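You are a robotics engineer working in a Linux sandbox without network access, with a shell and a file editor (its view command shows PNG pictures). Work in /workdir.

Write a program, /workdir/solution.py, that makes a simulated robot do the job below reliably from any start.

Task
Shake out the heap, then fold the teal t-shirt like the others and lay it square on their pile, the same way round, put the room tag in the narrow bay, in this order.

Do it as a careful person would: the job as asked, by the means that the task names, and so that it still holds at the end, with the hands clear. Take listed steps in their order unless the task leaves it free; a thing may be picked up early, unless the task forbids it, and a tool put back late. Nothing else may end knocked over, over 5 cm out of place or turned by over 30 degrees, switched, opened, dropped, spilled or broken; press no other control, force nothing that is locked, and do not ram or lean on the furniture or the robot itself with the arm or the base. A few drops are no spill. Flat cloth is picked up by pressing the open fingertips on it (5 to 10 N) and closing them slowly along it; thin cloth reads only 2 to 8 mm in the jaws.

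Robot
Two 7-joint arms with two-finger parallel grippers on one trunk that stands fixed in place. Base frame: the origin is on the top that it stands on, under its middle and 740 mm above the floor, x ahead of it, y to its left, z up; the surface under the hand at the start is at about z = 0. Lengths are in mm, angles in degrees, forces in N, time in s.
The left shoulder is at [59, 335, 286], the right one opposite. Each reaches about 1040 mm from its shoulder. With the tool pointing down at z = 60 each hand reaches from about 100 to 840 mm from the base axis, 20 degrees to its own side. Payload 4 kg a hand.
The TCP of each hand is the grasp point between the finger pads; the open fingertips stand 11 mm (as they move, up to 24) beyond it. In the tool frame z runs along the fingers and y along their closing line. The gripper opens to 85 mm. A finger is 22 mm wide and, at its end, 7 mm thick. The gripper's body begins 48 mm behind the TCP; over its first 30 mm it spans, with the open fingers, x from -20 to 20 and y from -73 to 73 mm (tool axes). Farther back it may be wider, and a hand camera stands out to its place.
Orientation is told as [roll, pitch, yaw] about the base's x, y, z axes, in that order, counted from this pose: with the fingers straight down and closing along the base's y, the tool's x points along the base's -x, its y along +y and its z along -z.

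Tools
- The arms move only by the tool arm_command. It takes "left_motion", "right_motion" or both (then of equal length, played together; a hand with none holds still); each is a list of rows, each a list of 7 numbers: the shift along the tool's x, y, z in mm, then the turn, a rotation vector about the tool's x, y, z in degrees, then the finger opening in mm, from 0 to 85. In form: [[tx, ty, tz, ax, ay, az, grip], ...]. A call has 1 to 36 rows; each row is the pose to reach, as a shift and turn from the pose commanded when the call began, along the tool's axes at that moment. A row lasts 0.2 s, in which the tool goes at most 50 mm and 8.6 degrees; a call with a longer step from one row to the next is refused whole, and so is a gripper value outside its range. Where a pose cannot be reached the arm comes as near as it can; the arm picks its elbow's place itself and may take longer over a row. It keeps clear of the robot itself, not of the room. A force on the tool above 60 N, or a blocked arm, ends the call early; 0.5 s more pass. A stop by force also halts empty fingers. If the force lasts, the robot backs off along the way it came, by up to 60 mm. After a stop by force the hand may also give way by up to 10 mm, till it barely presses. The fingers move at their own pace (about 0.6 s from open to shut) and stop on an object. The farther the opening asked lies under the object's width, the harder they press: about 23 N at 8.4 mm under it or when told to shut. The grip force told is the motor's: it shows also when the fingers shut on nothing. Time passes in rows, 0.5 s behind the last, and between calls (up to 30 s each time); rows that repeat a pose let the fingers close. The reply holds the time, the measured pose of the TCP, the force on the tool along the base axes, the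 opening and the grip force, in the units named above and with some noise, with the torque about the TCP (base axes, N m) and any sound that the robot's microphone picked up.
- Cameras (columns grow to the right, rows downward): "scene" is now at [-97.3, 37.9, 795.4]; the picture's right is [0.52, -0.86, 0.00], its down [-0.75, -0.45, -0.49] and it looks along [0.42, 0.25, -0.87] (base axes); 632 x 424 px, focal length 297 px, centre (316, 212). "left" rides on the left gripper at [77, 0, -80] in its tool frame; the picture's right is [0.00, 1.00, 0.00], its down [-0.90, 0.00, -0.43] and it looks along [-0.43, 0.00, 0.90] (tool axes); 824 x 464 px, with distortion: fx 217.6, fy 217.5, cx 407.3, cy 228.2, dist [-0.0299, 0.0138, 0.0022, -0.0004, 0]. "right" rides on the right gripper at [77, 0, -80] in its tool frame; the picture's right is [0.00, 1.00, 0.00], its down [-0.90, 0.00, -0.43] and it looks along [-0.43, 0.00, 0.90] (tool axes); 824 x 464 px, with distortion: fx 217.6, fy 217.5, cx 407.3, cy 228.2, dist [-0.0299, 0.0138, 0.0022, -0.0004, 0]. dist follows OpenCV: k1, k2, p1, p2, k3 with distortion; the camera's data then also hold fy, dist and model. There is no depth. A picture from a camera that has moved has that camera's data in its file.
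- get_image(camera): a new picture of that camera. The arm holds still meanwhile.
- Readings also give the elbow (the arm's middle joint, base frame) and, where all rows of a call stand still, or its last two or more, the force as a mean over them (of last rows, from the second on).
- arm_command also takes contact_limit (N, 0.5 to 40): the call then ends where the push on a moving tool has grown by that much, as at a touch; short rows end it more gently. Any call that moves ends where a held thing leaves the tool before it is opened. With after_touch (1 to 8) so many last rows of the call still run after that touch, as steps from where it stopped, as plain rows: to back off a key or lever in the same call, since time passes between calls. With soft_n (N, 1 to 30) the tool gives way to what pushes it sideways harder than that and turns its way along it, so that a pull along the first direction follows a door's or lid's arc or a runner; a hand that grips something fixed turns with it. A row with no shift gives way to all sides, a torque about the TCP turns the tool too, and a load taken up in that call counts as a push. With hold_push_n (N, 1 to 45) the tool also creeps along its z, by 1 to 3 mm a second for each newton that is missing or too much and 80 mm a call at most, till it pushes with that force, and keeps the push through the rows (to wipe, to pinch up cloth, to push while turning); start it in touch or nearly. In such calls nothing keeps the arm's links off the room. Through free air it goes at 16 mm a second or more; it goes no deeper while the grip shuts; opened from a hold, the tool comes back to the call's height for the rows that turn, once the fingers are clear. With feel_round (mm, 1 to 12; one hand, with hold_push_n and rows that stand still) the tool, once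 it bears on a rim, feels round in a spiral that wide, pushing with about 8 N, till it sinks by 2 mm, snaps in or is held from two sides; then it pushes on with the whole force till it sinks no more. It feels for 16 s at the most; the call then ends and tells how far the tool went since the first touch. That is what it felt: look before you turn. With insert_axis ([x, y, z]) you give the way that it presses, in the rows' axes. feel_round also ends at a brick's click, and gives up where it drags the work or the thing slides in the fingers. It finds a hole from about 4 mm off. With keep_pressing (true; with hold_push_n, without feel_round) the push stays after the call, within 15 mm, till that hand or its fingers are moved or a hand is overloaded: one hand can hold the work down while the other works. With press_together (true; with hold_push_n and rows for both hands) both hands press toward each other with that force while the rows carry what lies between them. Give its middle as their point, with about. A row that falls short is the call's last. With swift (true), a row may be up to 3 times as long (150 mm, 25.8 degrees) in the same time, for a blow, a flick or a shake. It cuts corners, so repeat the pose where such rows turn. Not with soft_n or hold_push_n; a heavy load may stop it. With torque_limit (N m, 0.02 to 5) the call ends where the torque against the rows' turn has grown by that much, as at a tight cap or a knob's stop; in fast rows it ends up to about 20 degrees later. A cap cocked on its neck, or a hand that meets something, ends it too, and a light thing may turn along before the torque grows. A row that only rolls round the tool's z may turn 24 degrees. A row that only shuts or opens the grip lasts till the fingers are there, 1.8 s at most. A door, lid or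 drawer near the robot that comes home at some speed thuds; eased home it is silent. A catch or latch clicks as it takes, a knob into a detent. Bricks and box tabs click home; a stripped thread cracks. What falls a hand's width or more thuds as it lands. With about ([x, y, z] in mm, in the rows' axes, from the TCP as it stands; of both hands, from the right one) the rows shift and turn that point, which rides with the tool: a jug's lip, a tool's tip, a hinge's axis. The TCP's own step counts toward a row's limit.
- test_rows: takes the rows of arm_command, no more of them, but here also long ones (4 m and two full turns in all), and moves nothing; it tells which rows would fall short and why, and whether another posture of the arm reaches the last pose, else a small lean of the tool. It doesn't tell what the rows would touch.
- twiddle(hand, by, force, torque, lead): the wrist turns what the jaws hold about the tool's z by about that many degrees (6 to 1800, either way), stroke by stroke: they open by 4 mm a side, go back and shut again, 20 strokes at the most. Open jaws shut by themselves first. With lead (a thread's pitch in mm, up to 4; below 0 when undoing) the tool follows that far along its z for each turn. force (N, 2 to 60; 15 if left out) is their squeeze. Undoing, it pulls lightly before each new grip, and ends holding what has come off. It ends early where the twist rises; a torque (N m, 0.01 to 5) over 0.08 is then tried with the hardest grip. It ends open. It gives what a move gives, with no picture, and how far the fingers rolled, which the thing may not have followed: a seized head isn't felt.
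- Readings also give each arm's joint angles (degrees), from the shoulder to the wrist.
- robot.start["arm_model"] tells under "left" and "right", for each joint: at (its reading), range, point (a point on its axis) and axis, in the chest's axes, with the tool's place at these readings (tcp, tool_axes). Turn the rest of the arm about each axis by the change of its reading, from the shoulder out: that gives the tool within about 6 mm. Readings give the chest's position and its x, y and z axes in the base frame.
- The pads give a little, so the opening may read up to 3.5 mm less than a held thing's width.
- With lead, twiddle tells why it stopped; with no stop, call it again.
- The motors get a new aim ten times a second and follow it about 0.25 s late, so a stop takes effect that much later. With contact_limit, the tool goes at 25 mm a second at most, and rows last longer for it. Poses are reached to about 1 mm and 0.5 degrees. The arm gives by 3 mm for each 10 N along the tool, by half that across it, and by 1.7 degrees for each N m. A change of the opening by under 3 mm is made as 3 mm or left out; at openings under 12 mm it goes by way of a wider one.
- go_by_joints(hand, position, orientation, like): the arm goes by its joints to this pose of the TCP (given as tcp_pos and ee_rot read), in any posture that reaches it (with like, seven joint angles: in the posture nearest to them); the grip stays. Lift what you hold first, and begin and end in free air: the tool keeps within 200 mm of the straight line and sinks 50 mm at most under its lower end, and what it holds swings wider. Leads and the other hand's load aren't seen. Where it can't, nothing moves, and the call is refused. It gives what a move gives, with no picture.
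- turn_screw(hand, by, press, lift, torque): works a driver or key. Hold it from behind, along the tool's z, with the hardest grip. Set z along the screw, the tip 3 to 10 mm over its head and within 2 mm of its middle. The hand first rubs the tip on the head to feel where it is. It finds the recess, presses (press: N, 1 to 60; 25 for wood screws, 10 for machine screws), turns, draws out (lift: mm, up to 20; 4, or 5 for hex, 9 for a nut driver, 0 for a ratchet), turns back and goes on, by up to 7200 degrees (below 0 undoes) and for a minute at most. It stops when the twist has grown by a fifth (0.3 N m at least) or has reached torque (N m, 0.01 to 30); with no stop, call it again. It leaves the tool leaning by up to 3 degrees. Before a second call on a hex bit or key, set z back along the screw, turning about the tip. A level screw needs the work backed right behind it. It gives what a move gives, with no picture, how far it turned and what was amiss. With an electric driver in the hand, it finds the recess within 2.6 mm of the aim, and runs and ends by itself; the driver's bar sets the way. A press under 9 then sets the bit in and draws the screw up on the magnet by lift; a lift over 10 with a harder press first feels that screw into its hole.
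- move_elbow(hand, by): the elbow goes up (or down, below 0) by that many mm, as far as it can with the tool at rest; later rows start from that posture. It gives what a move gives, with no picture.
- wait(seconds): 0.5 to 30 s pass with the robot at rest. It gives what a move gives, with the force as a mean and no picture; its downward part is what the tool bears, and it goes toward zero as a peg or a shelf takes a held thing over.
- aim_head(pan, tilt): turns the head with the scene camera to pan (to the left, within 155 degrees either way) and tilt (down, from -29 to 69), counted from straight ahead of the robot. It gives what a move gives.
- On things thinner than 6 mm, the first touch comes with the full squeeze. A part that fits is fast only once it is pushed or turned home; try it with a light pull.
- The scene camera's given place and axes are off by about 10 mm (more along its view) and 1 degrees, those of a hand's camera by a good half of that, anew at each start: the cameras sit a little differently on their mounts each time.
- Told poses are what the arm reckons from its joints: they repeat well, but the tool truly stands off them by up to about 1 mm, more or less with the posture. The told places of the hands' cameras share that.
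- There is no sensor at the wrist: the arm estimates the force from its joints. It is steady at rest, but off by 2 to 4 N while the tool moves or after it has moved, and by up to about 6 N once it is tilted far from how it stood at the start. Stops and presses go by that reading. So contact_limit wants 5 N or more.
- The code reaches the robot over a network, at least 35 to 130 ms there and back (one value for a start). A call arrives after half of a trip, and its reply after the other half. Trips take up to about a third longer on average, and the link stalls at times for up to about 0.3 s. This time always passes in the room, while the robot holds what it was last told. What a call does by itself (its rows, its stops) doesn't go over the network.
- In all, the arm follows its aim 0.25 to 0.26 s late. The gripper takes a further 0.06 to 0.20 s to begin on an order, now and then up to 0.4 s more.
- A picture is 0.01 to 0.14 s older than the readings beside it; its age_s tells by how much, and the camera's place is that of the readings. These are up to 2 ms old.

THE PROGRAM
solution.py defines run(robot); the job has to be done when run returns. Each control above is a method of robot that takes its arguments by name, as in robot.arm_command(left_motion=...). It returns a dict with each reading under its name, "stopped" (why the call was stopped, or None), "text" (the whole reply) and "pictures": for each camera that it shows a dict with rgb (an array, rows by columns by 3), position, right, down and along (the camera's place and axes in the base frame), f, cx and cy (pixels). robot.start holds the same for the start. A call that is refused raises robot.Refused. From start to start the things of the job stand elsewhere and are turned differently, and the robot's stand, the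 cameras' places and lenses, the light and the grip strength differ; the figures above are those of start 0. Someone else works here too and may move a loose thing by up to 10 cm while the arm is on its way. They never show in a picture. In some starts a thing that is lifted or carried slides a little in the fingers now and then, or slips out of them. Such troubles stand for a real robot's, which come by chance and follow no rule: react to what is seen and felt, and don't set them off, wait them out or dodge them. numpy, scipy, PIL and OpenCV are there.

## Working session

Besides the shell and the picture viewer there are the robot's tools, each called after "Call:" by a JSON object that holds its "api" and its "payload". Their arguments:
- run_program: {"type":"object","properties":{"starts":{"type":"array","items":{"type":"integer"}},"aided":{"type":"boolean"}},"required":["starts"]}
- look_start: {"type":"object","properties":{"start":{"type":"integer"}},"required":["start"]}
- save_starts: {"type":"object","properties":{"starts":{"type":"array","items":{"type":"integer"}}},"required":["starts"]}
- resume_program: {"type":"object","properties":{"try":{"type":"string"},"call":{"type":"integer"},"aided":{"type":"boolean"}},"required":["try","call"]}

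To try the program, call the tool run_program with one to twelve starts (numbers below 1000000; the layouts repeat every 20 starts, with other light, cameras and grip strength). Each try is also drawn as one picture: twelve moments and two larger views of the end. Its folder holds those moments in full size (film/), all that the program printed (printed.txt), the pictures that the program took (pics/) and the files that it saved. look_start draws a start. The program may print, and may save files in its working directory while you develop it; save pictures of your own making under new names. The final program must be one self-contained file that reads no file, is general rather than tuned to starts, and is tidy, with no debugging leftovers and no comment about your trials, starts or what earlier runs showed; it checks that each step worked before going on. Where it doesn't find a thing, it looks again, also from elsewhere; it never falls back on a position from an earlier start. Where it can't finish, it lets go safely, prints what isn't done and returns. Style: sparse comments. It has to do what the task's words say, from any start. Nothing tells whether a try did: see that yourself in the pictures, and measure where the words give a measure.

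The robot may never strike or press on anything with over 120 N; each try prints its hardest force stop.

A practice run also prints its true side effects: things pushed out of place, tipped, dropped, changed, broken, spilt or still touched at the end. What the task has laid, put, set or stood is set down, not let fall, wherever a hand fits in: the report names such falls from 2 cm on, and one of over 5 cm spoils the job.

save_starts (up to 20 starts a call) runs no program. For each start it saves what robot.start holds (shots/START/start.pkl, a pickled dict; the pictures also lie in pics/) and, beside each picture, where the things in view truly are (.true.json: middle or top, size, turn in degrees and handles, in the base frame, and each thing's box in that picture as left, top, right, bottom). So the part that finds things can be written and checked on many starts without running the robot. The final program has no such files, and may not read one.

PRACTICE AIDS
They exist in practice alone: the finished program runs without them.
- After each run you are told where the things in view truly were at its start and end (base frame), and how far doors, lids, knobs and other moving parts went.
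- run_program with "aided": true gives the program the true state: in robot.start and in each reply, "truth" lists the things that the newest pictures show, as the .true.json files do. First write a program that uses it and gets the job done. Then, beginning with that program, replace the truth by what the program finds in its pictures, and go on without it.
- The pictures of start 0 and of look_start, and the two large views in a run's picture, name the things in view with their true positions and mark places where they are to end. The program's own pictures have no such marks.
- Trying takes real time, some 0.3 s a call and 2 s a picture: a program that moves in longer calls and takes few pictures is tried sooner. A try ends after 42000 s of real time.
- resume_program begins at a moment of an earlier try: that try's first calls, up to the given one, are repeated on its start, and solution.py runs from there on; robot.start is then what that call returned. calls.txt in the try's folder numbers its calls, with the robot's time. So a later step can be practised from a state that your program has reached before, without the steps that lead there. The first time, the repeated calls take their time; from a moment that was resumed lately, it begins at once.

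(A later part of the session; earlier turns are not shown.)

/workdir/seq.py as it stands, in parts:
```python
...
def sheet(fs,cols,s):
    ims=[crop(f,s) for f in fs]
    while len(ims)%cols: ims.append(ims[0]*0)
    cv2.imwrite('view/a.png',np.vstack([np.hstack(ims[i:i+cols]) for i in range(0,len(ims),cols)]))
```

```bash
cd /workdir && cat src/things.py && cat src/debug.py
```

```text
class Frame:
    """A place on the table with a heading: y runs along the heading and x to its left."""

    def __init__(self, origin, angle, length=0.0, width=0.0):
        self.origin, self.angle = np.asarray(origin, float), angle
        self.length, self.width = length, width
        self.ahead = direction(angle)
        self.left = left_of(self.ahead)

    def at(self, x, y):
        return self.origin + np.multiply.outer(x, self.left) + np.multiply.outer(y, self.ahead)

    def local(self, xy):
        offset = np.asarray(xy, float) - self.origin
        return offset @ self.left, offset @ self.ahead

    def covers(self, xy, across, along):
        x, y = self.local(xy)
        return (abs(x) < across) & (abs(y) < along)

    def corners(self):
        return self.at(np.array([1, -1, -1, 1]) * self.width / 2, np.array([1, 1, -1, -1]) * self.length / 2)


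def read_map(values, xy):
    cells = to_cells(xy).astype(np.float32).reshape(-1, xy.shape[-2], 2)
    return cv2.remap(values.astype(np.float32), cells[..., 0], cells[..., 1], cv2.INTER_LINEAR).reshape(xy.shape[:-1])


def fit_pattern(values, x, y, weight, guess, shift, turn):
    """The frame near the guess in which the weighted points gather the most from a map, and that mean."""
    for step, angles in ((3.0, np.arange(-turn, turn + 0.1, 1.0)), (0.75, np.arange(-1, 1.1, 0.25))):
        dx, dy = (g.ravel() for g in np.meshgrid(*(np.arange(-s, s + 0.1, step) for s in shift)))
        found = []
        for angle in guess.angle + angles:
            frame = Frame(guess.origin, angle)
            score = read_map(values, frame.at(x + dx[:, None], y + dy[:, None])) @ weight / abs(weight).sum()
            found.append((score.max(), angle, frame.at(dx[score.argmax()], dy[score.argmax()])))
        best, angle, origin = max(found, key=lambda f: f[0])
        guess, shift = Frame(origin, angle, guess.length, guess.width), np.minimum(shift, 3)
    return guess, best


def box_of(points):
    """The tightest box round some points, headed along its longer side."""
    centre, size, angle = cv2.minAreaRect(points.astype(np.float32))
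    return Frame(centre, angle + 90 * (size[1] > size[0]), max(size), min(size))


def find_table(view):
    """A frame along the table's right edge, level with the trunk."""
    rgb, seen = view.top()
    redness = np.clip(chroma(rgb)[0], 0.1, 0.8) * seen
    wood = wood_mask(rgb, seen) > 0
    values = np.where(seen, redness - np.median(redness[wood]) if wood.any() else 0, 0)
    x, y = (g.ravel() for g in np.meshgrid([-22, -13, -4, 4, 13, 22], np.arange(-240, 241, 12.0)))
    weight = np.where(x < 0, 1.0, -1.0)
    guess = Frame(Frame((0, 0), 45).at(-450, 280), 45)
    edge, score = fit_pattern(np.maximum(values, 0), x, y, weight, guess, (210, 0), 12)
    log("TABLE", edge.origin.round(), edge.angle, round(score, 3))  #DBG
    return Frame(edge.at(0, edge.local((0, 0))[1]), edge.angle) if score > 0.05 else None


def find_pile(view):
    """The top shirt of the pile, headed towards its collar."""
    rgb, seen = view.top(PILE_TOP - 8)
    red, yellow, light = chroma(rgb)
    wood = wood_mask(rgb, seen) > 0
    if not wood.any():
        return None
    red, yellow = red - np.median(red[wood]), yellow - np.median(yellow[wood])
    mask = seen & (yellow > 0.3) & (red < 0.02) & (red > -0.4) & (light > 0.6 * np.median(light[wood]))
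    outline = outline_of(cv2.morphologyEx(mask.astype(np.uint8), cv2.MORPH_OPEN, disc(3)), 25000)
    if outline is None or read_map(cv2.erode(seen.astype(np.uint8), disc(4.5)), outline).min() < 1:
        return None
    box = box_of(outline)
    x, y = box.local(outline)
    flanks = abs(y) < 0.3 * box.length
    slope = np.mean([np.polyfit(y[flanks & (side * x > 0)], x[flanks & (side * x > 0)], 1)[0] for side in (1, -1)])
    box = Frame(box.origin, box.angle + np.degrees(slope))
    x, y = box.local(outline)
    pile = Frame(box.at((x.min() + x.max()) / 2, (y.min() + y.max()) / 2), box.angle, np.ptp(y), np.ptp(x))
    light = np.log(light)
    seams = np.clip(cv2.GaussianBlur(light, (0, 0), 3) - light, 0, 0.06)
    x, y = np.meshgrid(np.arange(-45, 46, 2.0), np.arange(52, 100, 2.0))
    ends = [read_map(seams, pile.at(x, end * y)).mean() for end in (1, -1)]
    log("ENDS", np.round(ends, 4))  #DBG
    if ends[1] > ends[0]:
        pile = Frame(pile.origin, pile.angle + 180, pile.length, pile.width)
    return pile if 200 < pile.length < 260 and 165 < pile.width < 215 else None


def find_bay(view, likely, *others):
    """The narrow bay by its bright rims, headed across it towards the pile."""
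    rgb, seen = view.top(RIM_TOP)
    light = np.log(chroma(rgb)[2])
    ridge = np.clip(light - cv2.GaussianBlur(light, (0, 0), 3), -0.12, 0.12)
    ridge *= cv2.erode(seen.astype(np.uint8), disc(12))
    ridge[cv2.dilate(teal_mask(rgb).astype(np.uint8), disc(7)) > 0] = 0
    long, short = np.arange(-105, 106, 5.0), np.arange(-30, 100, 4.0)
    points = [(a, b) for a in long for b in (-32, 31)] + [(a, b) for a in (-110.5, 110.5) for b in short]
    x, y = np.array(points).T
    searches = [(likely, 24, 6, 0.053), *((guess, 24, 6, 0.075) for guess in others), (likely, 110, 20, 0.08)]
    for guess, shift, turn, least in searches:
        bay, score = fit_pattern(ridge, x, y, np.ones(len(x)), guess, (shift, shift), turn)
        log("BAY", bay.origin.round(), round(bay.angle, 1), round(score, 3))  #DBG
        if score > least:
            return bay
    return None


def find_tag(view, near=(300, 0), within=900, z=TAG_HEIGHT):
    """The cream patch near a place that is most like the tag in size and shape."""
    rgb, seen = view.top(z)
    seen &= distance(MAP_XY, view.position[:2]) < 1.5 * view.position[2]
    red, yellow, light = chroma(rgb)
    wood = wood_mask(rgb, seen) > 0
    if not wood.any():
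        return None
    red, blue = red - np.median(red[wood]), np.log(light) - yellow
    pale = (blue - np.median(blue[wood]) - 2 * red) * (seen & (red > -0.4))
    pale = cv2.morphologyEx(cv2.morphologyEx(pale, cv2.MORPH_CLOSE, disc(3)), cv2.MORPH_OPEN, disc(4.5))
    found = []
    for level in np.arange(-0.25, 1.4, 0.07):
        for contour in cv2.findContours((pale > level).astype(np.uint8), cv2.RETR_LIST, cv2.CHAIN_APPROX_NONE)[0]:
            area = cv2.contourArea(contour) * CELL ** 2
            if 1400 < area < 3800:
                box = box_of(to_base(contour[:, 0]))
                misfit = abs(box.length - 74) + abs(box.width - 31) + 80 * (1 - area / box.length / box.width)
                inner, outer = (Frame(box.origin, box.angle, 74 + grow, 31 + grow).corners() for grow in (-18, 24))
                redder = read_map(red, outer) - read_map(red, inner).mean()
                stands_out = (redder > 0.07).sum() + 0.5 * (redder < -0.4).sum() >= 3  # from wood, or beside the shirt
                if misfit < 26 and stands_out and distance(box.origin, near) < within:
                    found.append((misfit + 0.03 * distance(box.origin, near), box))
    steady = [(misfit, box) for misfit, box in found if sum(distance(box.origin, b.origin) < 5 for _, b in found) > 2]
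    return min(steady, key=lambda f: f[0])[1] if steady else None


def find_shirt(view):
    return teal_outline([view])


def fit_shirt(outline):
    """The frame, from the neckline, in which most of an open shirt's edge lies on the outline, and how much does."""
    shape = evenly(np.vstack([HALF_SHIRT, HALF_SHIRT[-2:0:-1] * (-1, 1)]), 6)
    middle = outline.mean(0)
    model, edge = shape @ [1j, 1], (outline[::2] - middle) @ [1, 1j]
    twist = np.subtract.outer(*(np.angle(np.roll(p, -2) - np.roll(p, 2), True) for p in (edge, model)))
    found = []
    for angle in range(0, 360, 2):
        i, j = np.nonzero(abs(wrap(twist - angle)) < 15)
        votes = edge[i] - model[j] * np.exp(1j * np.radians(angle))
        count = cv2.GaussianBlur(np.histogram2d(votes.real, votes.imag, 200, [(-400, 400)] * 2)[0], (0, 0), 1.5)
        found.append((count.max(), Frame(middle + 4 * np.array(divmod(count.argmax(), 200)) - 398, angle)))
    shirt = max(found, key=lambda f: f[0])[1]
    matched = 6 * (gaps_to(outline, shirt.at(*shape.T)) < 9).sum()
    log("FIT", shirt.origin.round(), shirt.angle, matched)  #DBG
    return shirt, matched


def gaps_to(outline, points):
    return distance(points[:, None], outline).min(1)


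def hem_gap(outline, shirt):
    return gaps_to(outline, shirt.at(np.linspace(-132, 132, 5), np.full(5, -420))).max()


def collar_gap(outline, shirt):
    return gaps_to(outline, shirt.at(np.array([-52, 0, 52]), np.array([13, 0, 13]))).max()


def shoulder_gap(outline, shirt):
    return gaps_to(outline, shirt.at(np.array([-140, -105, 105, 140]), np.array([-33, -16, -16, -33]))).max()


def find_neck(outline, shirt):
    """The frame of the neckline, if it lies free on the outline."""
    near = np.flatnonzero(distance(outline, shirt.origin) < 50)
    if not len(near):
        return None
    steps = np.arange(-24, 25)
    sideways, up = (np.interp(abs(3 * steps), NECKLINE[0], row) for row in NECKLINE[1:])
    shape = up + 1j * np.sign(steps) * sideways
    pieces = (outline @ [1, 1j])[(near[:, None] + steps) % len(outline)]
    centred, model = pieces - pieces.mean(1, keepdims=True), shape - shape.mean()
    turn = np.exp(1j * np.angle(centred @ model.conj()))
    misfit = np.sqrt((abs(centred - turn[:, None] * model) ** 2).mean(1))
    i = misfit.argmin()
    origin = pieces[i].mean() - turn[i] * shape.mean()
    neck, close = Frame((origin.real, origin.imag), np.angle(turn[i], True)), collar_gap(outline, shirt) < 22
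    log("COLLAR", round(misfit[i], 2), round(wrap(neck.angle - shirt.angle)), "gap", round(collar_gap(outline, shirt)), "hem", round(hem_gap(outline, shirt)), "shoulder", round(shoulder_gap(outline, neck)), round(shoulder_gap(outline, shirt)))  #DBG
    if misfit[i] < (3.2 if close else 2.6) and abs(wrap(neck.angle - shirt.angle)) < 35:
        return neck
    return shirt if close else None


def front_seam(view, neck):
    """How clearly the deep seam of the collar's front shows below a neckline; None if it is hidden."""
    rgb = view.sample(neck.at(*np.meshgrid(np.arange(-90, 91, 1.5), np.arange(15, -100, -1.5))), 3.0)[0]
    if teal_mask(rgb)[15:60, 25:-25].mean() < 0.99:
        return None
    light = np.log(chroma(rgb)[2])
    valley = cv2.GaussianBlur(light, (0, 0), 3) - light
    valley = np.clip(valley / (1.48 * np.median(abs(valley[20:, 15:-15])) + 1e-6), -2.5, 2.5)
    shift, wide, deep = (g.reshape(-1, 1) for g in np.mgrid[-8:9:2, 52:65:3, 42:61:2])
    t = np.linspace(-0.85, 0.85, 35)
    x, y = wide * t + shift * (1 - 0.6 * t * t), deep * (1 - abs(t) ** 2.3)
    return cv2.remap(valley, np.float32((x + 90) / 1.5), np.float32((y + 15) / 1.5), cv2.INTER_LINEAR).mean(1).max()


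def measure_open(outline, neck, angle):
    """The frame of a shirt that lies wide open with its collar roughly that way; y is 0 at the collar's tips."""
    shirt = Frame(neck.origin, angle)
    for _ in range(2):
        x, y = shirt.local(outline)
        sides = [x[(y < -215) & (y > -320) & (side * x > 0)] for side in (1, -1)]
        if min(map(len, sides)) < 20:
            return None
        sides = [np.median(s) for s in sides]
        shirt = Frame(neck.origin, heading(neck.origin - shirt.at(np.mean(sides), -268)))
    x, y = shirt.local(outline)
    hem = y[(abs(x) < 65) & (y < -200)]
    log("OPEN", "sides", np.round(sides), "angle", round(shirt.angle, 1), round(neck.angle), "y", y.min().round(), y.max().round(), "hem", hem.max(initial=-999).round(), "x", x.min().round(), x.max().round(), "area", round(area_of(outline)))  #DBG
    if not (290 < np.ptp(sides) < 350 and len(hem) and hem.max() < -375 and abs(wrap(shirt.angle - angle)) < 18):
        return None
    return Frame(shirt.at(0, y.max()), shirt.angle, y.max() - np.median(hem), np.ptp(sides))


def measure_folded(outline, frame):
    """The box in which a folded shirt lies, from the lines of its two sides; headed nearly like the frame."""
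    x, y = frame.local(outline)
    flanks = abs(y - (y.min() + y.max()) / 2) < 0.36 * np.ptp(y)
    left = x > x[flanks].mean()
    slope, offset = np.mean([np.polyfit(y[part], x[part], 1) for part in (flanks & left, flanks & ~left)], 0)
    frame = Frame(frame.at(offset, 0), frame.angle + np.degrees(np.arctan(slope)))
    x, y = frame.local(outline)
    return Frame(frame.at(0, (y.min() + y.max()) / 2), frame.angle, np.ptp(y), 2 * np.median(abs(x[flanks])))
import os, time, pickle  #DBG
_T0 = time.time()  #DBG
def log(*a):  #DBG
    if os.environ.get("MOCK"): return print(*a)  #DBG
    with open("log.txt", "a") as f: print("[%d]" % (time.time() - _T0), *a, file=f)  #DBG
_N = [0]  #DBG
def snap(name, im, marks=(), lines=()):  #DBG
    im = np.ascontiguousarray(im[:, :, ::-1])  #DBG
    for l in lines: cv2.polylines(im, [np.round(to_cells(l)).astype(np.int32)], True, (0, 0, 255), 1)  #DBG
    for m in marks: cv2.circle(im, tuple(np.round(to_cells(m)).astype(int).tolist()), 2, (0, 255, 255), -1)  #DBG
    _N[0] += 1  #DBG
    cv2.imwrite(os.environ.get("MOCK", ".") + "/s%02d_%s.jpg" % (_N[0], name), im)  #DBG
```

```bash
cd /workdir && cat src/vision.py && cat src/motion.py
```

```text
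CELL, MAP_ORIGIN, MAP_SIZE = 1.5, np.array([-150.0, -600.0]), (800, 1050)
MAP_XY = MAP_ORIGIN + CELL * np.stack(np.meshgrid(*map(np.arange, MAP_SIZE), indexing="ij"), -1)


def to_cells(xy):
    """Base x, y as OpenCV's column, row of the map."""
    return ((np.asarray(xy, float) - MAP_ORIGIN) / CELL)[..., ::-1]


def to_base(cells):
    return MAP_ORIGIN + CELL * np.asarray(cells, float)[..., ::-1]


def disc(radius):
    size = 2 * int(round(radius / CELL)) + 1
    return cv2.getStructuringElement(cv2.MORPH_ELLIPSE, (size, size))


class View:
    """A picture with its camera's place, corrected by a shift and a turn on the mount."""

    def __init__(self, camera, picture, mount=np.zeros(6)):
        self.camera, self.picture = camera, picture
        told = np.array([picture["right"], picture["down"], picture["along"]], float).T
        self.position = np.asarray(picture["position"], float) + told @ mount[:3]
        self.axes = told @ Rotation.from_rotvec(mount[3:], degrees=True).as_matrix()
        self.focal = np.array([picture["f"], picture.get("fy", picture["f"])])
        self.centre = np.array([picture["cx"], picture["cy"]])

    def rays(self, xy, z=0.0):
        local = (xy - self.position[:2]) @ self.axes[:2] + (z - self.position[2]) * self.axes[2]
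        return local / np.maximum(local[..., 2:], 1.0)

    def meet(self, rays, z=0.0):
        d = rays @ self.axes.T
        return self.position[:2] + d[..., :2] * (z - self.position[2]) / d[..., 2:]

    def sample(self, xy, z=0.0):
        """The colours at these places of a level plane, and where they can be seen."""
        rays = self.rays(xy, z).astype(np.float32)
        x, y = np.clip(rays[..., 0], -3, 3), np.clip(rays[..., 1], -3, 3)
        k1, k2, p1, p2, k3 = map(float, self.picture.get("dist", np.zeros(5)))
        r2 = x * x + y * y
        gain = 1 + r2 * (k1 + r2 * (k2 + r2 * k3))
        u = np.float32(self.centre[0] + self.focal[0] * (x * gain + 2 * p1 * x * y + p2 * (r2 + 2 * x * x)))
        v = np.float32(self.centre[1] + self.focal[1] * (y * gain + p1 * (r2 + 2 * y * y) + 2 * p2 * x * y))
        rgb = np.ascontiguousarray(self.picture["rgb"], np.uint8)
        seen = (u > 1) & (u < rgb.shape[1] - 2) & (v > 1) & (v < rgb.shape[0] - 2)
        if self.camera != "scene":
            seen &= y < 0.1 + np.clip(abs(x) - 0.55, 0, 0.1)  # the fingers hide the rest
        return cv2.remap(rgb, u, v, cv2.INTER_CUBIC), seen

    def top(self, z=0.0):
        return self.sample(MAP_XY, z)


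def chroma(rgb):
    f = cv2.GaussianBlur(rgb.astype(np.float32), (0, 0), 1.0) + 4
    return np.log(f[..., 0] / f[..., 1]), np.log(f[..., 1] / f[..., 2]), f[..., 1]


def wood_mask(rgb, seen):
    red, yellow, light = chroma(rgb)
    warm = seen & (red > 0.05) & (red < 0.55) & (yellow > 0.1) & (yellow < 0.8) & (light > 60)
    if not warm.any():
        return warm.astype(np.uint8)
    wood = seen & (abs(red - np.median(red[warm])) < 0.12) & (abs(yellow - np.median(yellow[warm])) < 0.2)
    return cv2.morphologyEx(wood.astype(np.uint8), cv2.MORPH_CLOSE, disc(5))


def teal_mask(rgb):
    f = cv2.GaussianBlur(rgb.astype(np.float32), (0, 0), 0.7)
    r, g, b = f[..., 0], f[..., 1], f[..., 2]
    teal = ((g + b) / 2 - r) / (r + g + b + 20)
    core = (teal > 0.1) & (b > 0.72 * g) & (g > 0.68 * b)
    core = cv2.morphologyEx(core.astype(np.uint8), cv2.MORPH_OPEN, disc(1.5))
    return (cv2.dilate(core, disc(4.5)) > 0) & (teal > 0.02)


def evenly(polygon, step):
    points = np.vstack([polygon, polygon[:1]])
    run = np.r_[0, np.cumsum(np.linalg.norm(np.diff(points, axis=0), axis=1))]
    at = np.linspace(0, run[-1], int(run[-1] / step), endpoint=False)
    return np.stack([np.interp(at, run, points[:, k]) for k in (0, 1)], 1)


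def outline_of(mask, least=0.0):
    """The largest patch's outline, anticlockwise, a point every 3 mm."""
    contours = cv2.findContours(mask.astype(np.uint8), cv2.RETR_EXTERNAL, cv2.CHAIN_APPROX_NONE)[0]
    if not contours or max(map(cv2.contourArea, contours)) * CELL ** 2 <= least:
        return None
    points = to_base(max(contours, key=cv2.contourArea)[:, 0])
    if cv2.contourArea(points.astype(np.float32), True) < 0:
        points = points[::-1]
    return evenly(sum(np.roll(points, k, 0) for k in range(-1, 2)) / 3, 3)


def area_of(outline): return cv2.contourArea(outline.astype(np.float32))  #DBG
def middle_of(outline):
    m = cv2.moments(outline.astype(np.float32))
    return np.array([m["m10"], m["m01"]]) / m["m00"]


def inward_at(outline, i, reach=7):
    return left_of(unit(outline[(i + reach) % len(outline)] - outline[i - reach]))


def sharpest_tip(outline):
    bulge = [distance(outline, (np.roll(outline, k, 0) + np.roll(outline, -k, 0)) / 2) for k in (15, 30)]
    return outline[(sum(bulge) + 0.5 * distance(outline, middle_of(outline))).argmax()]


def grain_of(view):
    rgb, seen = view.top()
    seen &= np.linalg.norm(MAP_XY - view.position[:2], axis=-1) < 1.3 * view.position[2]
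    light = np.log(chroma(rgb)[2])
    return light - cv2.GaussianBlur(light, (0, 0), 6), cv2.erode(wood_mask(rgb, seen), np.ones((45, 45)))


def match_grain(a, b, half=20, search=16):
    """Pairs of places at which two maps show the same marks in the wood."""
    rim = half + search
    both = np.pad((a[1] & b[1])[rim + 1:-rim - 1, rim + 1:-rim - 1], rim + 1)
    marks = cv2.goodFeaturesToTrack(a[0], 50, 0.02, 22, mask=both, blockSize=15)
    pairs = []
    for c, r in [] if marks is None else marks.reshape(-1, 2).astype(int):
        score = cv2.matchTemplate(b[0][r - rim:r + rim + 1, c - rim:c + rim + 1],
                                  a[0][r - half:r + half + 1, c - half:c + half + 1], cv2.TM_CCOEFF_NORMED)
        i, j = np.unravel_index(score.argmax(), score.shape)
        best = score[i, j]
        if best < 0.6 or not (0 < i < 2 * search and 0 < j < 2 * search):
            continue
        fine = [(hi - lo) / (4 * best - 2 * hi - 2 * lo + 1e-9)
                for lo, hi in ((score[i - 1, j], score[i + 1, j]), (score[i, j - 1], score[i, j + 1]))]
        score[max(i - 4, 0):i + 5, max(j - 4, 0):j + 5] = -1
        if best - score.max() > 0.06:
            pairs.append([MAP_XY[r, c], MAP_XY[r, c] + CELL * (np.array([i, j]) + fine - search)])
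    return np.array(pairs).reshape(-1, 2, 2)


class Eyes:
    CAMERAS = ("left", "right", "scene")

    def __init__(self, robot):
        self.robot = robot
        self.mount = {c: np.zeros(6) for c in self.CAMERAS}

    def view(self, camera, picture=None):
        if picture is None:
            reply = self.robot.get_image(camera=camera)
            picture = reply["pictures"][camera]
            for t in reply.get("truth", []):  #DBG
                if "teal" in t["name"]: self.truth = t; log("TRUTH", camera, np.array(t["own_corners"] + [t["neck"]]).astype(int).tolist(), t["lies_open"], t["top_z"], t["corners"])  #DBG
        return View(camera, picture, self.mount[camera])

    def calibrate(self, views):
        """Find how the cameras sit on their mounts, so that all views agree on the table's grain."""
        spread = np.array([8, 8, 8, 0.8, 0.8, 0.8])
        for loss in ("soft_l1", "cauchy"):
            grains = [grain_of(v) for v in views]
            ties = []
            for i, j in itertools.combinations(range(len(views)), 2):
                pairs = match_grain(grains[i], grains[j])
                if len(pairs):
                    ties.append((i, j, views[i].rays(pairs[:, 0]), views[j].rays(pairs[:, 1])))

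            def misfit(x):
                mount = dict(zip(self.CAMERAS, x.reshape(3, 6)))
                moved = [View(v.camera, v.picture, mount[v.camera]) for v in views]
                gaps = [(moved[i].meet(a) - moved[j].meet(b)).ravel() for i, j, a, b in ties]
                return np.concatenate(gaps + [(x.reshape(3, 6) / spread).ravel()])

            fit = least_squares(misfit, np.ravel([self.mount[c] for c in self.CAMERAS]), loss=loss)
            self.mount = dict(zip(self.CAMERAS, fit.x.reshape(3, 6)))
            views = [self.view(v.camera, v.picture) for v in views]
        log("CALIB", len(fit.fun) // 2, np.median(abs(fit.fun)).round(2), fit.x.reshape(3, 6).round(2).tolist())  #DBG
        return views


def teal_outline(views, z=4.0):
    """The outline of what some view shows as teal and none as bare."""
    teal, bare = np.zeros(MAP_SIZE, bool), np.zeros(MAP_SIZE, bool)
    for view in views:
        rgb, seen = view.top(z)
        mask = teal_mask(rgb)
        red, yellow, _ = chroma(rgb)
        teal |= mask
        bare |= seen & ~mask & (red > 0.02) & (yellow > 0.1)
    return outline_of(cv2.morphologyEx((teal & ~bare).astype(np.uint8), cv2.MORPH_OPEN, disc(3)), 3000)
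"""Shake out the teal t-shirt, fold it, lay it on the pile and put the room tag in the narrow bay."""
import contextlib
import itertools
from collections import namedtuple

import cv2
import numpy as np
from scipy.optimize import least_squares
from scipy.spatial.transform import Rotation

HANDS = ("left", "right")
SHOULDER = {"left": np.array([60.0, 330.0, 286.0]), "right": np.array([60.0, -330.0, 286.0])}
UPPER_ARM, FOREARM, WRIST_TO_TCP, TCP_TO_TIP = 421.0, 314.0, 310.0, 24.0
STEEPEST = 78.0  # an upright upper arm lets the shoulder flip
TOOL_DOWN = np.diag([-1.0, 1.0, -1.0])
YAW, GRIP, LEAN = 3, 4, slice(5, 7)  # a pose: x, y, z of the shut fingertips, yaw, opening, lean (2)
UP = np.array([0.0, 0, 1, 0, 0, 0, 0])

# Balls (x, y, z, radius) that stand for a hand, from its fingertips, and for the mast and the arms' feet.
HAND_BALLS = np.array([[0, 0, -24, 15], [0, 42, -84, 28], [0, -42, -84, 28], [75, 0, -114, 32],
                       [0, 0, -154, 48], [0, 0, -244, 48], [0, 0, -334, 50]], float)
TRUNK_BALLS = np.array([[0, 0, z, 20] for z in range(40, 800, 40)] + [[0, 0, 0, 55], [48, 0, 100, 36]]
                       + [[60, y, z, 50] for y in (330, -330) for z in range(0, 450, 40)], float)

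PILE_TOP, RIM_TOP, BAY_FLOOR, TAG_HEIGHT = 48.0, 18.0, 6.0, 17.0
PILE_TO_BAY = 153.0
NECKLINE = np.array([[0, 18, 27, 36, 45, 54, 63, 72],  # along the outline, sideways, up
                     [0, 18, 27, 35, 43, 51, 59, 65],
                     [0, 1, 3, 5, 9, 13, 9, 3]], float)
HALF_SHIRT = np.array([(0, 0), (27, 2), (52, 13), (66, 2), (160, -42), (248, -95), (197, -182), (163, -171),
                       (160, -420), (0, -421)], float)


class Setback(Exception):
    """A step that did not work."""


class Miss(Setback):
    """A grip that caught nothing, and left things as they were."""


def heading(v):
    return float(np.degrees(np.arctan2(v[1], v[0])))


def direction(angle):
    return np.array([np.cos(np.radians(angle)), np.sin(np.radians(angle))])


def wrap(angle, period=360.0):
    return (angle + period / 2) % period - period / 2


def unit(v):
    return np.asarray(v, float) / max(np.linalg.norm(v), 1e-9)


def left_of(v):
    return np.array([-v[1], v[0]])


def distance(a, b):
    return np.linalg.norm(np.asarray(a, float) - b, axis=-1)


def fingers_of(lean):
    tilt = np.radians(np.hypot(*lean))
    return np.r_[np.sin(tilt) * unit(lean), -np.cos(tilt)]


def tool_axes(yaw, lean):
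    tilt = Rotation.from_rotvec([lean[1], -lean[0], 0.0], degrees=True)
    return (tilt * Rotation.from_euler("z", yaw, degrees=True)).as_matrix() @ TOOL_DOWN


def touch_height(pose):
    """The height of a pose over a surface that its lowest finger touches."""
    across, closing, along = tool_axes(pose[YAW], pose[LEAN])[2]
    half = max(pose[GRIP], 0) / 2
    drawn_back = 56.9 - np.sqrt(57.15 ** 2 - (half - 5.2) ** 2)
    return 11 * abs(across) + (half + 4) * abs(closing) + drawn_back * along


def posture(hand, xyz, lean):
    """Shoulder to wrist, the upper arm's slope and the wrist's bend, with the elbow up."""
    fingers = fingers_of(lean)
    wrist = np.asarray(xyz, float) - (WRIST_TO_TCP + TCP_TO_TIP) * fingers - SHOULDER[hand]
    span = np.linalg.norm(wrist)
    inner = np.arccos(np.clip((FOREARM ** 2 + span ** 2 - UPPER_ARM ** 2) / (2 * FOREARM * span), -1, 1))
    slope = np.arcsin(wrist[2] / span) - inner
    forearm = np.r_[np.cos(slope) * unit(wrist[:2]), np.sin(slope)]
    bend = np.degrees(np.arccos(np.clip(forearm @ fingers, -1, 1)))
    upper = np.degrees(np.arcsin(wrist[2] / span) + np.arcsin(np.sin(inner) * FOREARM / UPPER_ARM))
    return span, upper, bend


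def strain(hand, xyz, lean):
    """By how much a pose lies outside the arm's easy range; 0 inside it."""
    span, upper, bend = posture(hand, xyz, lean)
    return max(span - 718, 275 - span, 4 * (bend - 106), 4 * (upper - STEEPEST), 0.0)


def easy_lean(hand, xyz, along=None):
    """The least lean, in or out along one line, that brings a place within reach."""
    line = unit(np.asarray(xyz[:2]) - SHOULDER[hand][:2]) if along is None else along
    tilts = sorted(range(-40, 71, 2) if along is None else range(-30, 31, 2), key=abs)
    return line * min(tilts, key=lambda t: strain(hand, xyz, line * t))


def wrist_twist(hand, xy, yaw):
    return yaw + 180 - heading(np.asarray(xy[:2]) - SHOULDER[hand][:2])


def gap_between(a, b):
    return (distance(a[:, None, :3], b[:, :3]) - a[:, 3:] - b[:, 3]).min()


def crowding(poses):
    """By how much each hand comes too near the trunk, and the two hands each other."""
    balls = [np.c_[p[:3] + HAND_BALLS[:, :3] @ tool_axes(p[YAW], p[LEAN]).T, HAND_BALLS[:, 3]] for p in poses.values()]
    gaps = [gap_between(b, TRUNK_BALLS) - 16 for b in balls]
    gaps += [gap_between(a, b) - 20 for a, b in itertools.combinations(balls, 2)]
    return np.maximum(-np.array(gaps), 0)


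def eased(poses, give=None, last=None):
    """The poses, leaning so that they are in reach and clear; give holds the cheap way to lean for each hand."""
    def leaning(x):
        return {h: np.r_[p[:LEAN.start], p[LEAN] + d] for (h, p), d in zip(poses.items(), x.reshape(-1, 2))}

    def trouble(x):
        trial = leaning(x)
        return np.r_[2.5 * crowding(trial), [strain(h, p[:3], p[LEAN]) for h, p in trial.items()]]

    def cost(x):
        stiff = [0.6 * d @ left_of(give[h]) for h, d in zip(poses, x.reshape(-1, 2))] if give else []
        return np.r_[trouble(x), 0.12 * x, stiff]

    still = np.zeros(2 * len(poses))
    if trouble(still).max() < 4:
        return poses
    middle = np.mean([p[:2] for p in poses.values()], 0)
    apart = np.ravel([unit(middle - p[:2]) for p in poses.values()]) * (3 + 0.3 * crowding(poses)[-1])
    if last is not None:
        apart = 0.2 * apart + np.ravel([last[h][LEAN] - p[LEAN] for h, p in poses.items()])
    return leaning(least_squares(cost, apart + 0.1, x_scale=10.0, ftol=1e-3).x)


def eased_in_turn(stops):
    return list(itertools.accumulate(stops, lambda last, poses: eased(poses, last=last)))


def rows_through(stops, pace, turn):
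    """The stops (hand -> pose), with as many between them as keep each step within the pace and the turn."""
    rows = stops[:1]
    for a, b in zip(stops, stops[1:]):
        parts = 1
        for step in (b[h] - a[h] for h in a):
            tilt = np.hypot(*step[LEAN])
            parts = max(parts, (np.linalg.norm(step[:3]) + 0.45 * tilt) / pace,
                        np.hypot(abs(step[YAW]) + 0.35 * tilt, tilt) / turn)
        parts = int(np.ceil(parts - 1e-6))
        rows += [{h: a[h] + (b[h] - a[h]) * k / parts for h in a} for k in range(1, parts + 1)]
    return rows


class Arms:
    def __init__(self, robot):
        self.robot = robot
        self.reading = robot.start
        self.pose = {h: np.r_[0, 0, 0, self.reading[h + "_ee_rot"][2], self.width(h), 0, 0] for h in HANDS}
        self.take(robot.start)

    def take(self, reply):
        self.reading = reply
        for h in HANDS:
            axes = self.axes(h)
            lean = unit(axes[:2, 2]) * np.degrees(np.arccos(np.clip(-axes[2, 2], -1, 1)))
            roll = tool_axes(0, lean).T @ axes
            self.pose[h][:3] = reply[h + "_tcp_pos"] + TCP_TO_TIP * axes[:, 2]
            self.pose[h][YAW] += wrap(-heading(roll[:2, 0]) - self.pose[h][YAW])
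            self.pose[h][LEAN] = lean

    def axes(self, hand):
        return Rotation.from_euler("xyz", self.reading[hand + "_ee_rot"], degrees=True).as_matrix() @ TOOL_DOWN

    def width(self, hand):
        return float(self.reading[hand + "_width"])

    def holds(self, hand):
        return self.pose[hand][GRIP] < self.width(hand) - 1.2 and self.width(hand) > 1.2

    def xy(self, hand):
        return self.pose[hand][:2].copy()

    def aim(self, hand, xy=None, z=None, yaw=None, grip=None, lean=None):
        """A pose; what is left out stays as it is, but the lean is chosen for reach."""
        now = self.pose[hand]
        xyz = np.r_[now[:2] if xy is None else xy, now[2] if z is None else z]
        return np.r_[xyz, now[YAW] if yaw is None else yaw, now[GRIP] if grip is None else grip,
                     easy_lean(hand, xyz) if lean is None else lean]

    def easy_yaws(self, yaws, stops, period=180):
        """Of the yaws that close along the same lines, those that suit all stops (places, turn since the first)."""
        def cost(choice):
            total = 0.1 * sum(abs(y - self.pose[h][YAW]) for h, y in choice.items())
            for places, turn in stops:
                total += sum(5 * max(abs(wrist_twist(h, places[h], y + turn)) - 135, 0) for h, y in choice.items())
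                total += 2 * crowding({h: np.r_[places[h], 5, y + turn, 0, 0, 0] for h, y in choice.items()}).sum()
            return total

        options = [[wrap(y, period) + period * k for k in range(-3, 2)] for y in yaws.values()]
        return min((dict(zip(yaws, choice)) for choice in itertools.product(*options)), key=cost)

    def raise_elbows(self, hands=HANDS):
        for h in hands:
            upper = posture(h, self.pose[h][:3], self.pose[h][LEAN])[1]
            sag = SHOULDER[h][2] + UPPER_ARM * np.sin(np.radians(upper)) - self.reading[h + "_elbow"][2]
            if sag > 22:
                self.take(self.robot.move_elbow(hand=h, by=float(sag)))
                log("ELBOW", h, round(sag), self.reading["t"], self.reading[h + "_joint angles"])  #DBG

    def go(self, paths, pace=48.0, ease=True, **options):
        """Lead the hands together through their poses, at most pace mm a row; tells whether they arrived."""
        count = max(map(len, paths.values()))
        stops = [{h: p[min(i, len(p) - 1)] for h, p in paths.items()} for i in range(count)]
        now, turn = [{h: self.pose[h] for h in paths}], 8.0
        if pace > 49:
            turn, options["swift"] = 20.0, True
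        if ease:
            stops = eased_in_turn(rows_through(eased_in_turn(now + stops), 0.95 * pace, 0.95 * turn))[1:]
        rows = rows_through(now + stops, pace, turn)[1:]
        return all(self.play(rows[first:first + 36], **options) for first in range(0, len(rows), 36))

    def play(self, rows, **options):
        call = {}
        for h in rows[0]:
            axes, tcp = self.axes(h), np.array(self.reading[h + "_tcp_pos"], float)
            call[h + "_motion"] = [
                np.r_[axes.T @ (p[:3] - TCP_TO_TIP * fingers_of(p[LEAN]) - tcp),
                      Rotation.from_matrix(axes.T @ tool_axes(p[YAW], p[LEAN])).as_rotvec(degrees=True),
                      np.clip(p[GRIP], 0, 85)].tolist() for p in (row[h] for row in rows)]
        reply = self.robot.arm_command(**call, **options)
        reached = min(rows[::-1], key=lambda row: sum(distance(p[:3], reply[h + "_tcp_pos"]) for h, p in row.items()))
        for h in rows[0]:
            self.pose[h][YAW], self.pose[h][GRIP] = reached[h][YAW], rows[-1][h][GRIP]
        self.take(reply)
        miss = max(distance(self.pose[h][:3], p[:3]) for h, p in rows[-1].items())
        log("MOVE", len(rows), options or "", "t=%.1f" % reply["t"], "miss %.0f" % miss, *["%s %s w %.1f F %s" % (h[0], np.round(self.pose[h][[0, 1, 2, 3, 5, 6]]).astype(int).tolist(), self.width(h), str(reply[h + "_contact_force"]) + " q" + str(np.round(reply[h + "_joint angles"]).astype(int).tolist()).replace(" ", "")) for h in rows[0]], ("\nTEXT " + str(reply["stopped"]) + " | " + " | ".join(l for l in reply["text"].split("\n") if not l.startswith(("left_", "right_", "chest", "head")))) if reply["stopped"] or miss > 15 else "")  #DBG
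        return not reply["stopped"] and miss < 20

    def reach(self, paths, pace=100.0):
        """Go through free air, with a second try from raised elbows."""
        for _ in range(2):
            arrived = self.go(paths, pace)
            self.raise_elbows(paths)
            if arrived:
                return
            paths = {h: p[-1:] for h, p in paths.items()}
        raise Setback("an arm does not get to its place")
```

```bash
cd /workdir && sed -n 352,400p src/job.py; cat dec3.py; cat dec.py; cat rec.py; cat fin.py; cat seq.py; ls runs | tail -50
```

```text
    def spread(self):
        """Get the shirt to lie open on its front, with its collar away from the robot."""
        self.back_up, self.lays = None, []
        for _ in range(14):
            with contextlib.suppress(Miss):
                if not self.shaken:
                    self.shake_out()
                outline, views = self.survey(self.work.at(0, -215))
                self.heap = middle_of(outline)
                if len(self.missed) > 2 or len(self.lays) > 9:
                    self.shake_out(sharpest_tip(outline))
                    continue
                shirt, matched = fit_shirt(outline)
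                neck = find_neck(outline, shirt) if matched > 580 else None
                if neck is not None:
                    self.tell_face(neck, views, neck is not shirt)
                flat = measure_open(outline, neck, self.work.angle) if neck and self.back_up else None
                if flat is not None and distance(flat.origin, self.work.origin) < 60:
                    whole = "hem" in self.lays and hem_gap(outline, shirt) < 25 and shoulder_gap(outline, shirt) < 14
                    if whole or len(self.lays) > 5:
                        return flat, outline
                self.open_further(outline, shirt, matched, neck)
        raise Setback("the shirt does not come to lie open")

    # Folding

    def side_edges(self, shirt, x, y, side):
        """Where the sleeve and the hem's corner can be taken on one side, as x outwards and y."""
        sleeve = np.where((y > -200) & (y < -15), x - 0.25 * abs(y + 150), -999).argmax()
        hem = max(y[np.where(y < -320, x - 0.35 * y, -999).argmax()], 22 - shirt.length)
        stance = np.r_[0, shirt.angle + 180, 0, -20 * shirt.ahead]
        while hem < -340 and crowding({"right": np.r_[shirt.at(side * 150, hem), stance]}).any():
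            hem += 8
        edges = {"left": (x[sleeve] - 5, y[sleeve] + 5), "right": (x[abs(y - hem) < 12].max(initial=0), hem)}
        if side < 0:  # both fingers have to stand on the table
            edges = {h: (min(x, self.table.local(shirt.at(0, y))[0] - 22), y) for h, (x, y) in edges.items()}
        return edges

    def fold_side(self, shirt, outline, side):
        """Fold a side with its sleeve onto the back, so that the pile's width is left."""
        crease, way = self.pile.width / 2 - 5, side * shirt.left
        for attempt in range(4):
            x, y = shirt.local(outline)
            x = side * x
            log("SIDE", side, [int(x[abs(y + a) < 12].max(initial=0)) for a in range(30, 450, 45)])  #DBG
            if x.max() < crease + 27:
                return outline
            edges = {h: e for h, e in self.side_edges(shirt, x, y, side).items() if e[0] > crease + 20}
            if not edges or attempt == 3:
import pickle,numpy as np,offl
S=offl.module('/tmp/dbg.py');S.log=lambda *a:None
def scan(outline):
    near=np.arange(len(outline));steps=np.arange(-24,25)
    sideways,up=(np.interp(abs(3*steps),S.NECKLINE[0],row) for row in S.NECKLINE[1:])
    shape=up+1j*np.sign(steps)*sideways
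    pieces=(outline@[1,1j])[(near[:,None]+steps)%len(outline)]
    c,model=pieces-pieces.mean(1,keepdims=True),shape-shape.mean()
    turn=np.exp(1j*np.angle(c@model.conj()));mis=np.sqrt((abs(c-turn[:,None]*model)**2).mean(1));i=mis.argmin()
    o=pieces[i].mean()-turn[i]*shape.mean();return mis[i],np.array([o.real,o.imag]),np.angle(turn[i],True)
for n,k,o,org,ang,m,fs in pickle.load(open('/tmp/states.pkl','rb')):
    if n==141 and (k<11 or k>40) or n==148 and k>71: continue
    sh=S.Frame(org,ang);neck=S.find_neck(o,sh);mis,p,a=scan(o)
    print(n,k,'m',m,'fit',org.round().astype(int),ang,'neck',None if neck is None else ('fit' if neck is sh else 'own'),'| scan %.1f'%mis,p.round().astype(int),round(a),'d',round(S.distance(p,org)))
import sys,pickle,numpy as np,offl,geo,os,io,contextlib
os.system('python build.py && cp solution.py /tmp/dbg.py && cp exp/solution_015.py solution.py')
S=offl.module('/tmp/dbg.py')
d=sys.argv[1];mount,out=pickle.load(open(d+'/rec.pkl','rb'))
for k,num,pair,o,fs in out:
    if not pair or o is None or str(k) not in sys.argv[2:]: continue
    print('---',k);shirt,m=S.fit_shirt(o);neck=S.find_neck(o,shirt)
    print('neck',neck and (neck.origin.round(),round(neck.angle)),'hemgap %.0f shoulder %.0f collar %.0f'%(S.hem_gap(o,shirt),S.shoulder_gap(o,shirt),S.collar_gap(o,shirt)))
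    if neck:
        vs=[S.View(c,geo.load(f),mount[c]) for c,f in zip(('left','right'),fs)]
        print('seam',[S.front_seam(v,neck) for v in vs],'holds',[S.shoulder_holds(o,neck,w) for w in (1,-1)])
        f=S.measure_open(o,neck,45);print('flat',f and f.origin.round())
"""rec.py RUNDIR : rebuild the surveys (pairs of left+right pictures) of an unaided run into RUNDIR/sNN.jpg and a pickle."""
import sys,glob,os,numpy as np,cv2,offl,geo,pickle
S=offl.module('exp/solution_015.py')
for d in sys.argv[1:]:
    fs=sorted(glob.glob(d+'/pics/*.png'),key=lambda f:(int(os.path.basename(f).split('_')[0]),f));cam=lambda f:f[:-4].split('_')[-1];num=lambda f:int(os.path.basename(f).split('_')[0])
    eyes=S.Eyes(None);eyes.calibrate([eyes.view(cam(f),geo.load(f)) for f in fs[:9]])
    out=[];k=0
    for i in range(9,len(fs)):
        f=fs[i]
        if cam(f)!='right': continue
        pair=cam(fs[i-1])=='left' and num(fs[i-1])==num(f)-1
        vs=[eyes.view(cam(g),geo.load(g)) for g in (fs[i-1:i+1] if pair else [f])]
        o=S.teal_outline(vs,4);im=np.ascontiguousarray(vs[-1].top(4)[0][:,:,::-1])
        if o is not None: cv2.polylines(im,[np.round(S.to_cells(o)).astype(np.int32)],True,(0,0,255),1)
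        k+=1;cv2.imwrite(d+'/s%03d_%s%d.jpg'%(k,'o' if pair else 't',num(f)),im);out.append((k,num(f),pair,o,[g for g in (fs[i-1:i+1] if pair else [f])]))
    pickle.dump((eyes.mount,out),open(d+'/rec.pkl','wb'));print(d,k)
import sys,glob,cv2,numpy as np,os,msheet,re
# crops round the outline drawn in the snaps
def crop(f,half=190,s=1.3):
    im=cv2.imread(f);m=(im[...,2]>200)&(im[...,1]<60)&(im[...,0]<60)
    t=(im[...,0].astype(int)-im[...,2]>40)&(im[...,1].astype(int)-im[...,2]>40)
    r,c=np.nonzero(t);x,y=-150+1.5*np.median(r),-600+1.5*np.median(c);u,v=(x+y)/2**.5,(y-x)/2**.5
    o=msheet.rot(im,u-half,u+half,v-half,v+half,s)[:int(2*half/s),:int(2*half/s)].copy();cv2.putText(o,f.split('/')[-2][9:]+' '+os.path.basename(f)[:-4],(4,14),0,0.45,(255,255,255),1);return o
def sheet(fs,cols,**k):
    ims=[crop(f,**k) for f in fs]
    while len(ims)%cols: ims.append(ims[0]*0)
    cv2.imwrite('view/a.png',np.vstack([np.hstack(ims[i:i+cols]) for i in range(0,len(ims),cols)]))
if __name__=='__main__':
    sheet([f for f in sorted(glob.glob('runs/%s_start*/s*.jpg'%sys.argv[1])) if re.search(sys.argv[2],f)],int(sys.argv[3]),half=float(sys.argv[4]),s=float(sys.argv[5]))
import sys,glob,cv2,numpy as np,os,msheet,re
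def crop(f,s):
    o=msheet.rot(cv2.imread(f),0,620,-540,80,s)[:int(620/s),:int(620/s)].copy();cv2.putText(o,f.split('/')[-2][9:]+' '+os.path.basename(f)[:-4],(4,14),0,0.45,(255,255,255),1);return o
def sheet(fs,cols,s):
    ims=[crop(f,s) for f in fs]
    while len(ims)%cols: ims.append(ims[0]*0)
    cv2.imwrite('view/a.png',np.vstack([np.hstack(ims[i:i+cols]) for i in range(0,len(ims),cols)]))
010_start6
011_start0
011_start1
011_start12
011_start14
011_start18
011_start3
011_start5
011_start6
011_start7
012_start13
012_start14
012_start18
012_start2
012_start4
012_start5
012_start6
012_start7
012_start8
012_start9
013_start0
013_start1
013_start10
013_start11
013_start12
013_start13
013_start15
013_start16
013_start19
013_start7
014_start21
014_start22
014_start23
014_start24
014_start25
014_start26
014_start27
014_start28
014_start29
014_start37
015_start140
015_start141
015_start142
015_start143
015_start144
015_start145
015_start146
015_start147
015_start148
015_start149
```

```bash
cd /workdir && ls runs/015_start147 runs/015_start141 | head -100; python - <<'E'
import seq,glob
seq.sheet(sorted(glob.glob('runs/015_start147/s0*.jpg')),4,1.6)
E
```

```text
runs/015_start141:
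calls.txt
film
film.png
pics
printed.txt
rec.pkl
s001_t25.jpg
s002_o37.jpg
s003_o49.jpg
s004_o65.jpg
s005_o76.jpg
s006_o90.jpg
s007_o103.jpg
s008_o116.jpg
s009_o129.jpg
s010_o142.jpg
s011_t155.jpg
s012_o165.jpg
s013_t177.jpg
s014_o188.jpg
s015_t199.jpg
s016_o209.jpg
s017_t220.jpg
s018_o231.jpg
s019_t242.jpg
s020_o253.jpg
s021_t264.jpg
s022_o277.jpg
s023_t287.jpg
s024_o297.jpg
s025_t308.jpg
s026_o318.jpg
s027_t329.jpg
s028_o339.jpg
s029_t350.jpg
s030_o361.jpg
s031_t372.jpg
s032_o382.jpg
s033_t393.jpg
s034_o404.jpg
s035_t415.jpg
s036_o424.jpg
s037_t435.jpg
s038_o445.jpg
s039_t456.jpg
s040_o465.jpg
s041_t476.jpg
s042_o486.jpg
s043_t498.jpg
s044_o507.jpg
s045_t517.jpg
s046_o528.jpg
s047_t539.jpg
s048_o549.jpg
s049_t559.jpg
s050_o571.jpg
s051_t581.jpg
s052_o591.jpg
s053_t602.jpg
s054_o611.jpg
s055_t621.jpg
s056_o632.jpg
s057_t642.jpg
s058_o651.jpg
s059_t662.jpg
s060_o672.jpg
s061_t682.jpg
s062_o693.jpg
s063_t703.jpg
s064_o712.jpg
s065_t722.jpg
s066_o733.jpg
s067_t743.jpg
s068_o753.jpg
s069_t764.jpg
s070_o773.jpg
s071_t783.jpg
s072_o793.jpg
s073_t804.jpg
s074_o813.jpg
s075_t823.jpg
s076_o833.jpg
s077_t845.jpg
s078_o856.jpg
s079_t866.jpg
s080_o876.jpg
s081_t887.jpg
s082_o897.jpg
s083_t907.jpg
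s084_o917.jpg
s085_t927.jpg
s086_o938.jpg
s087_t948.jpg
s088_o957.jpg
s089_t967.jpg
s090_o977.jpg
s091_t988.jpg
s092_o997.jpg
s093_t1007.jpg
```

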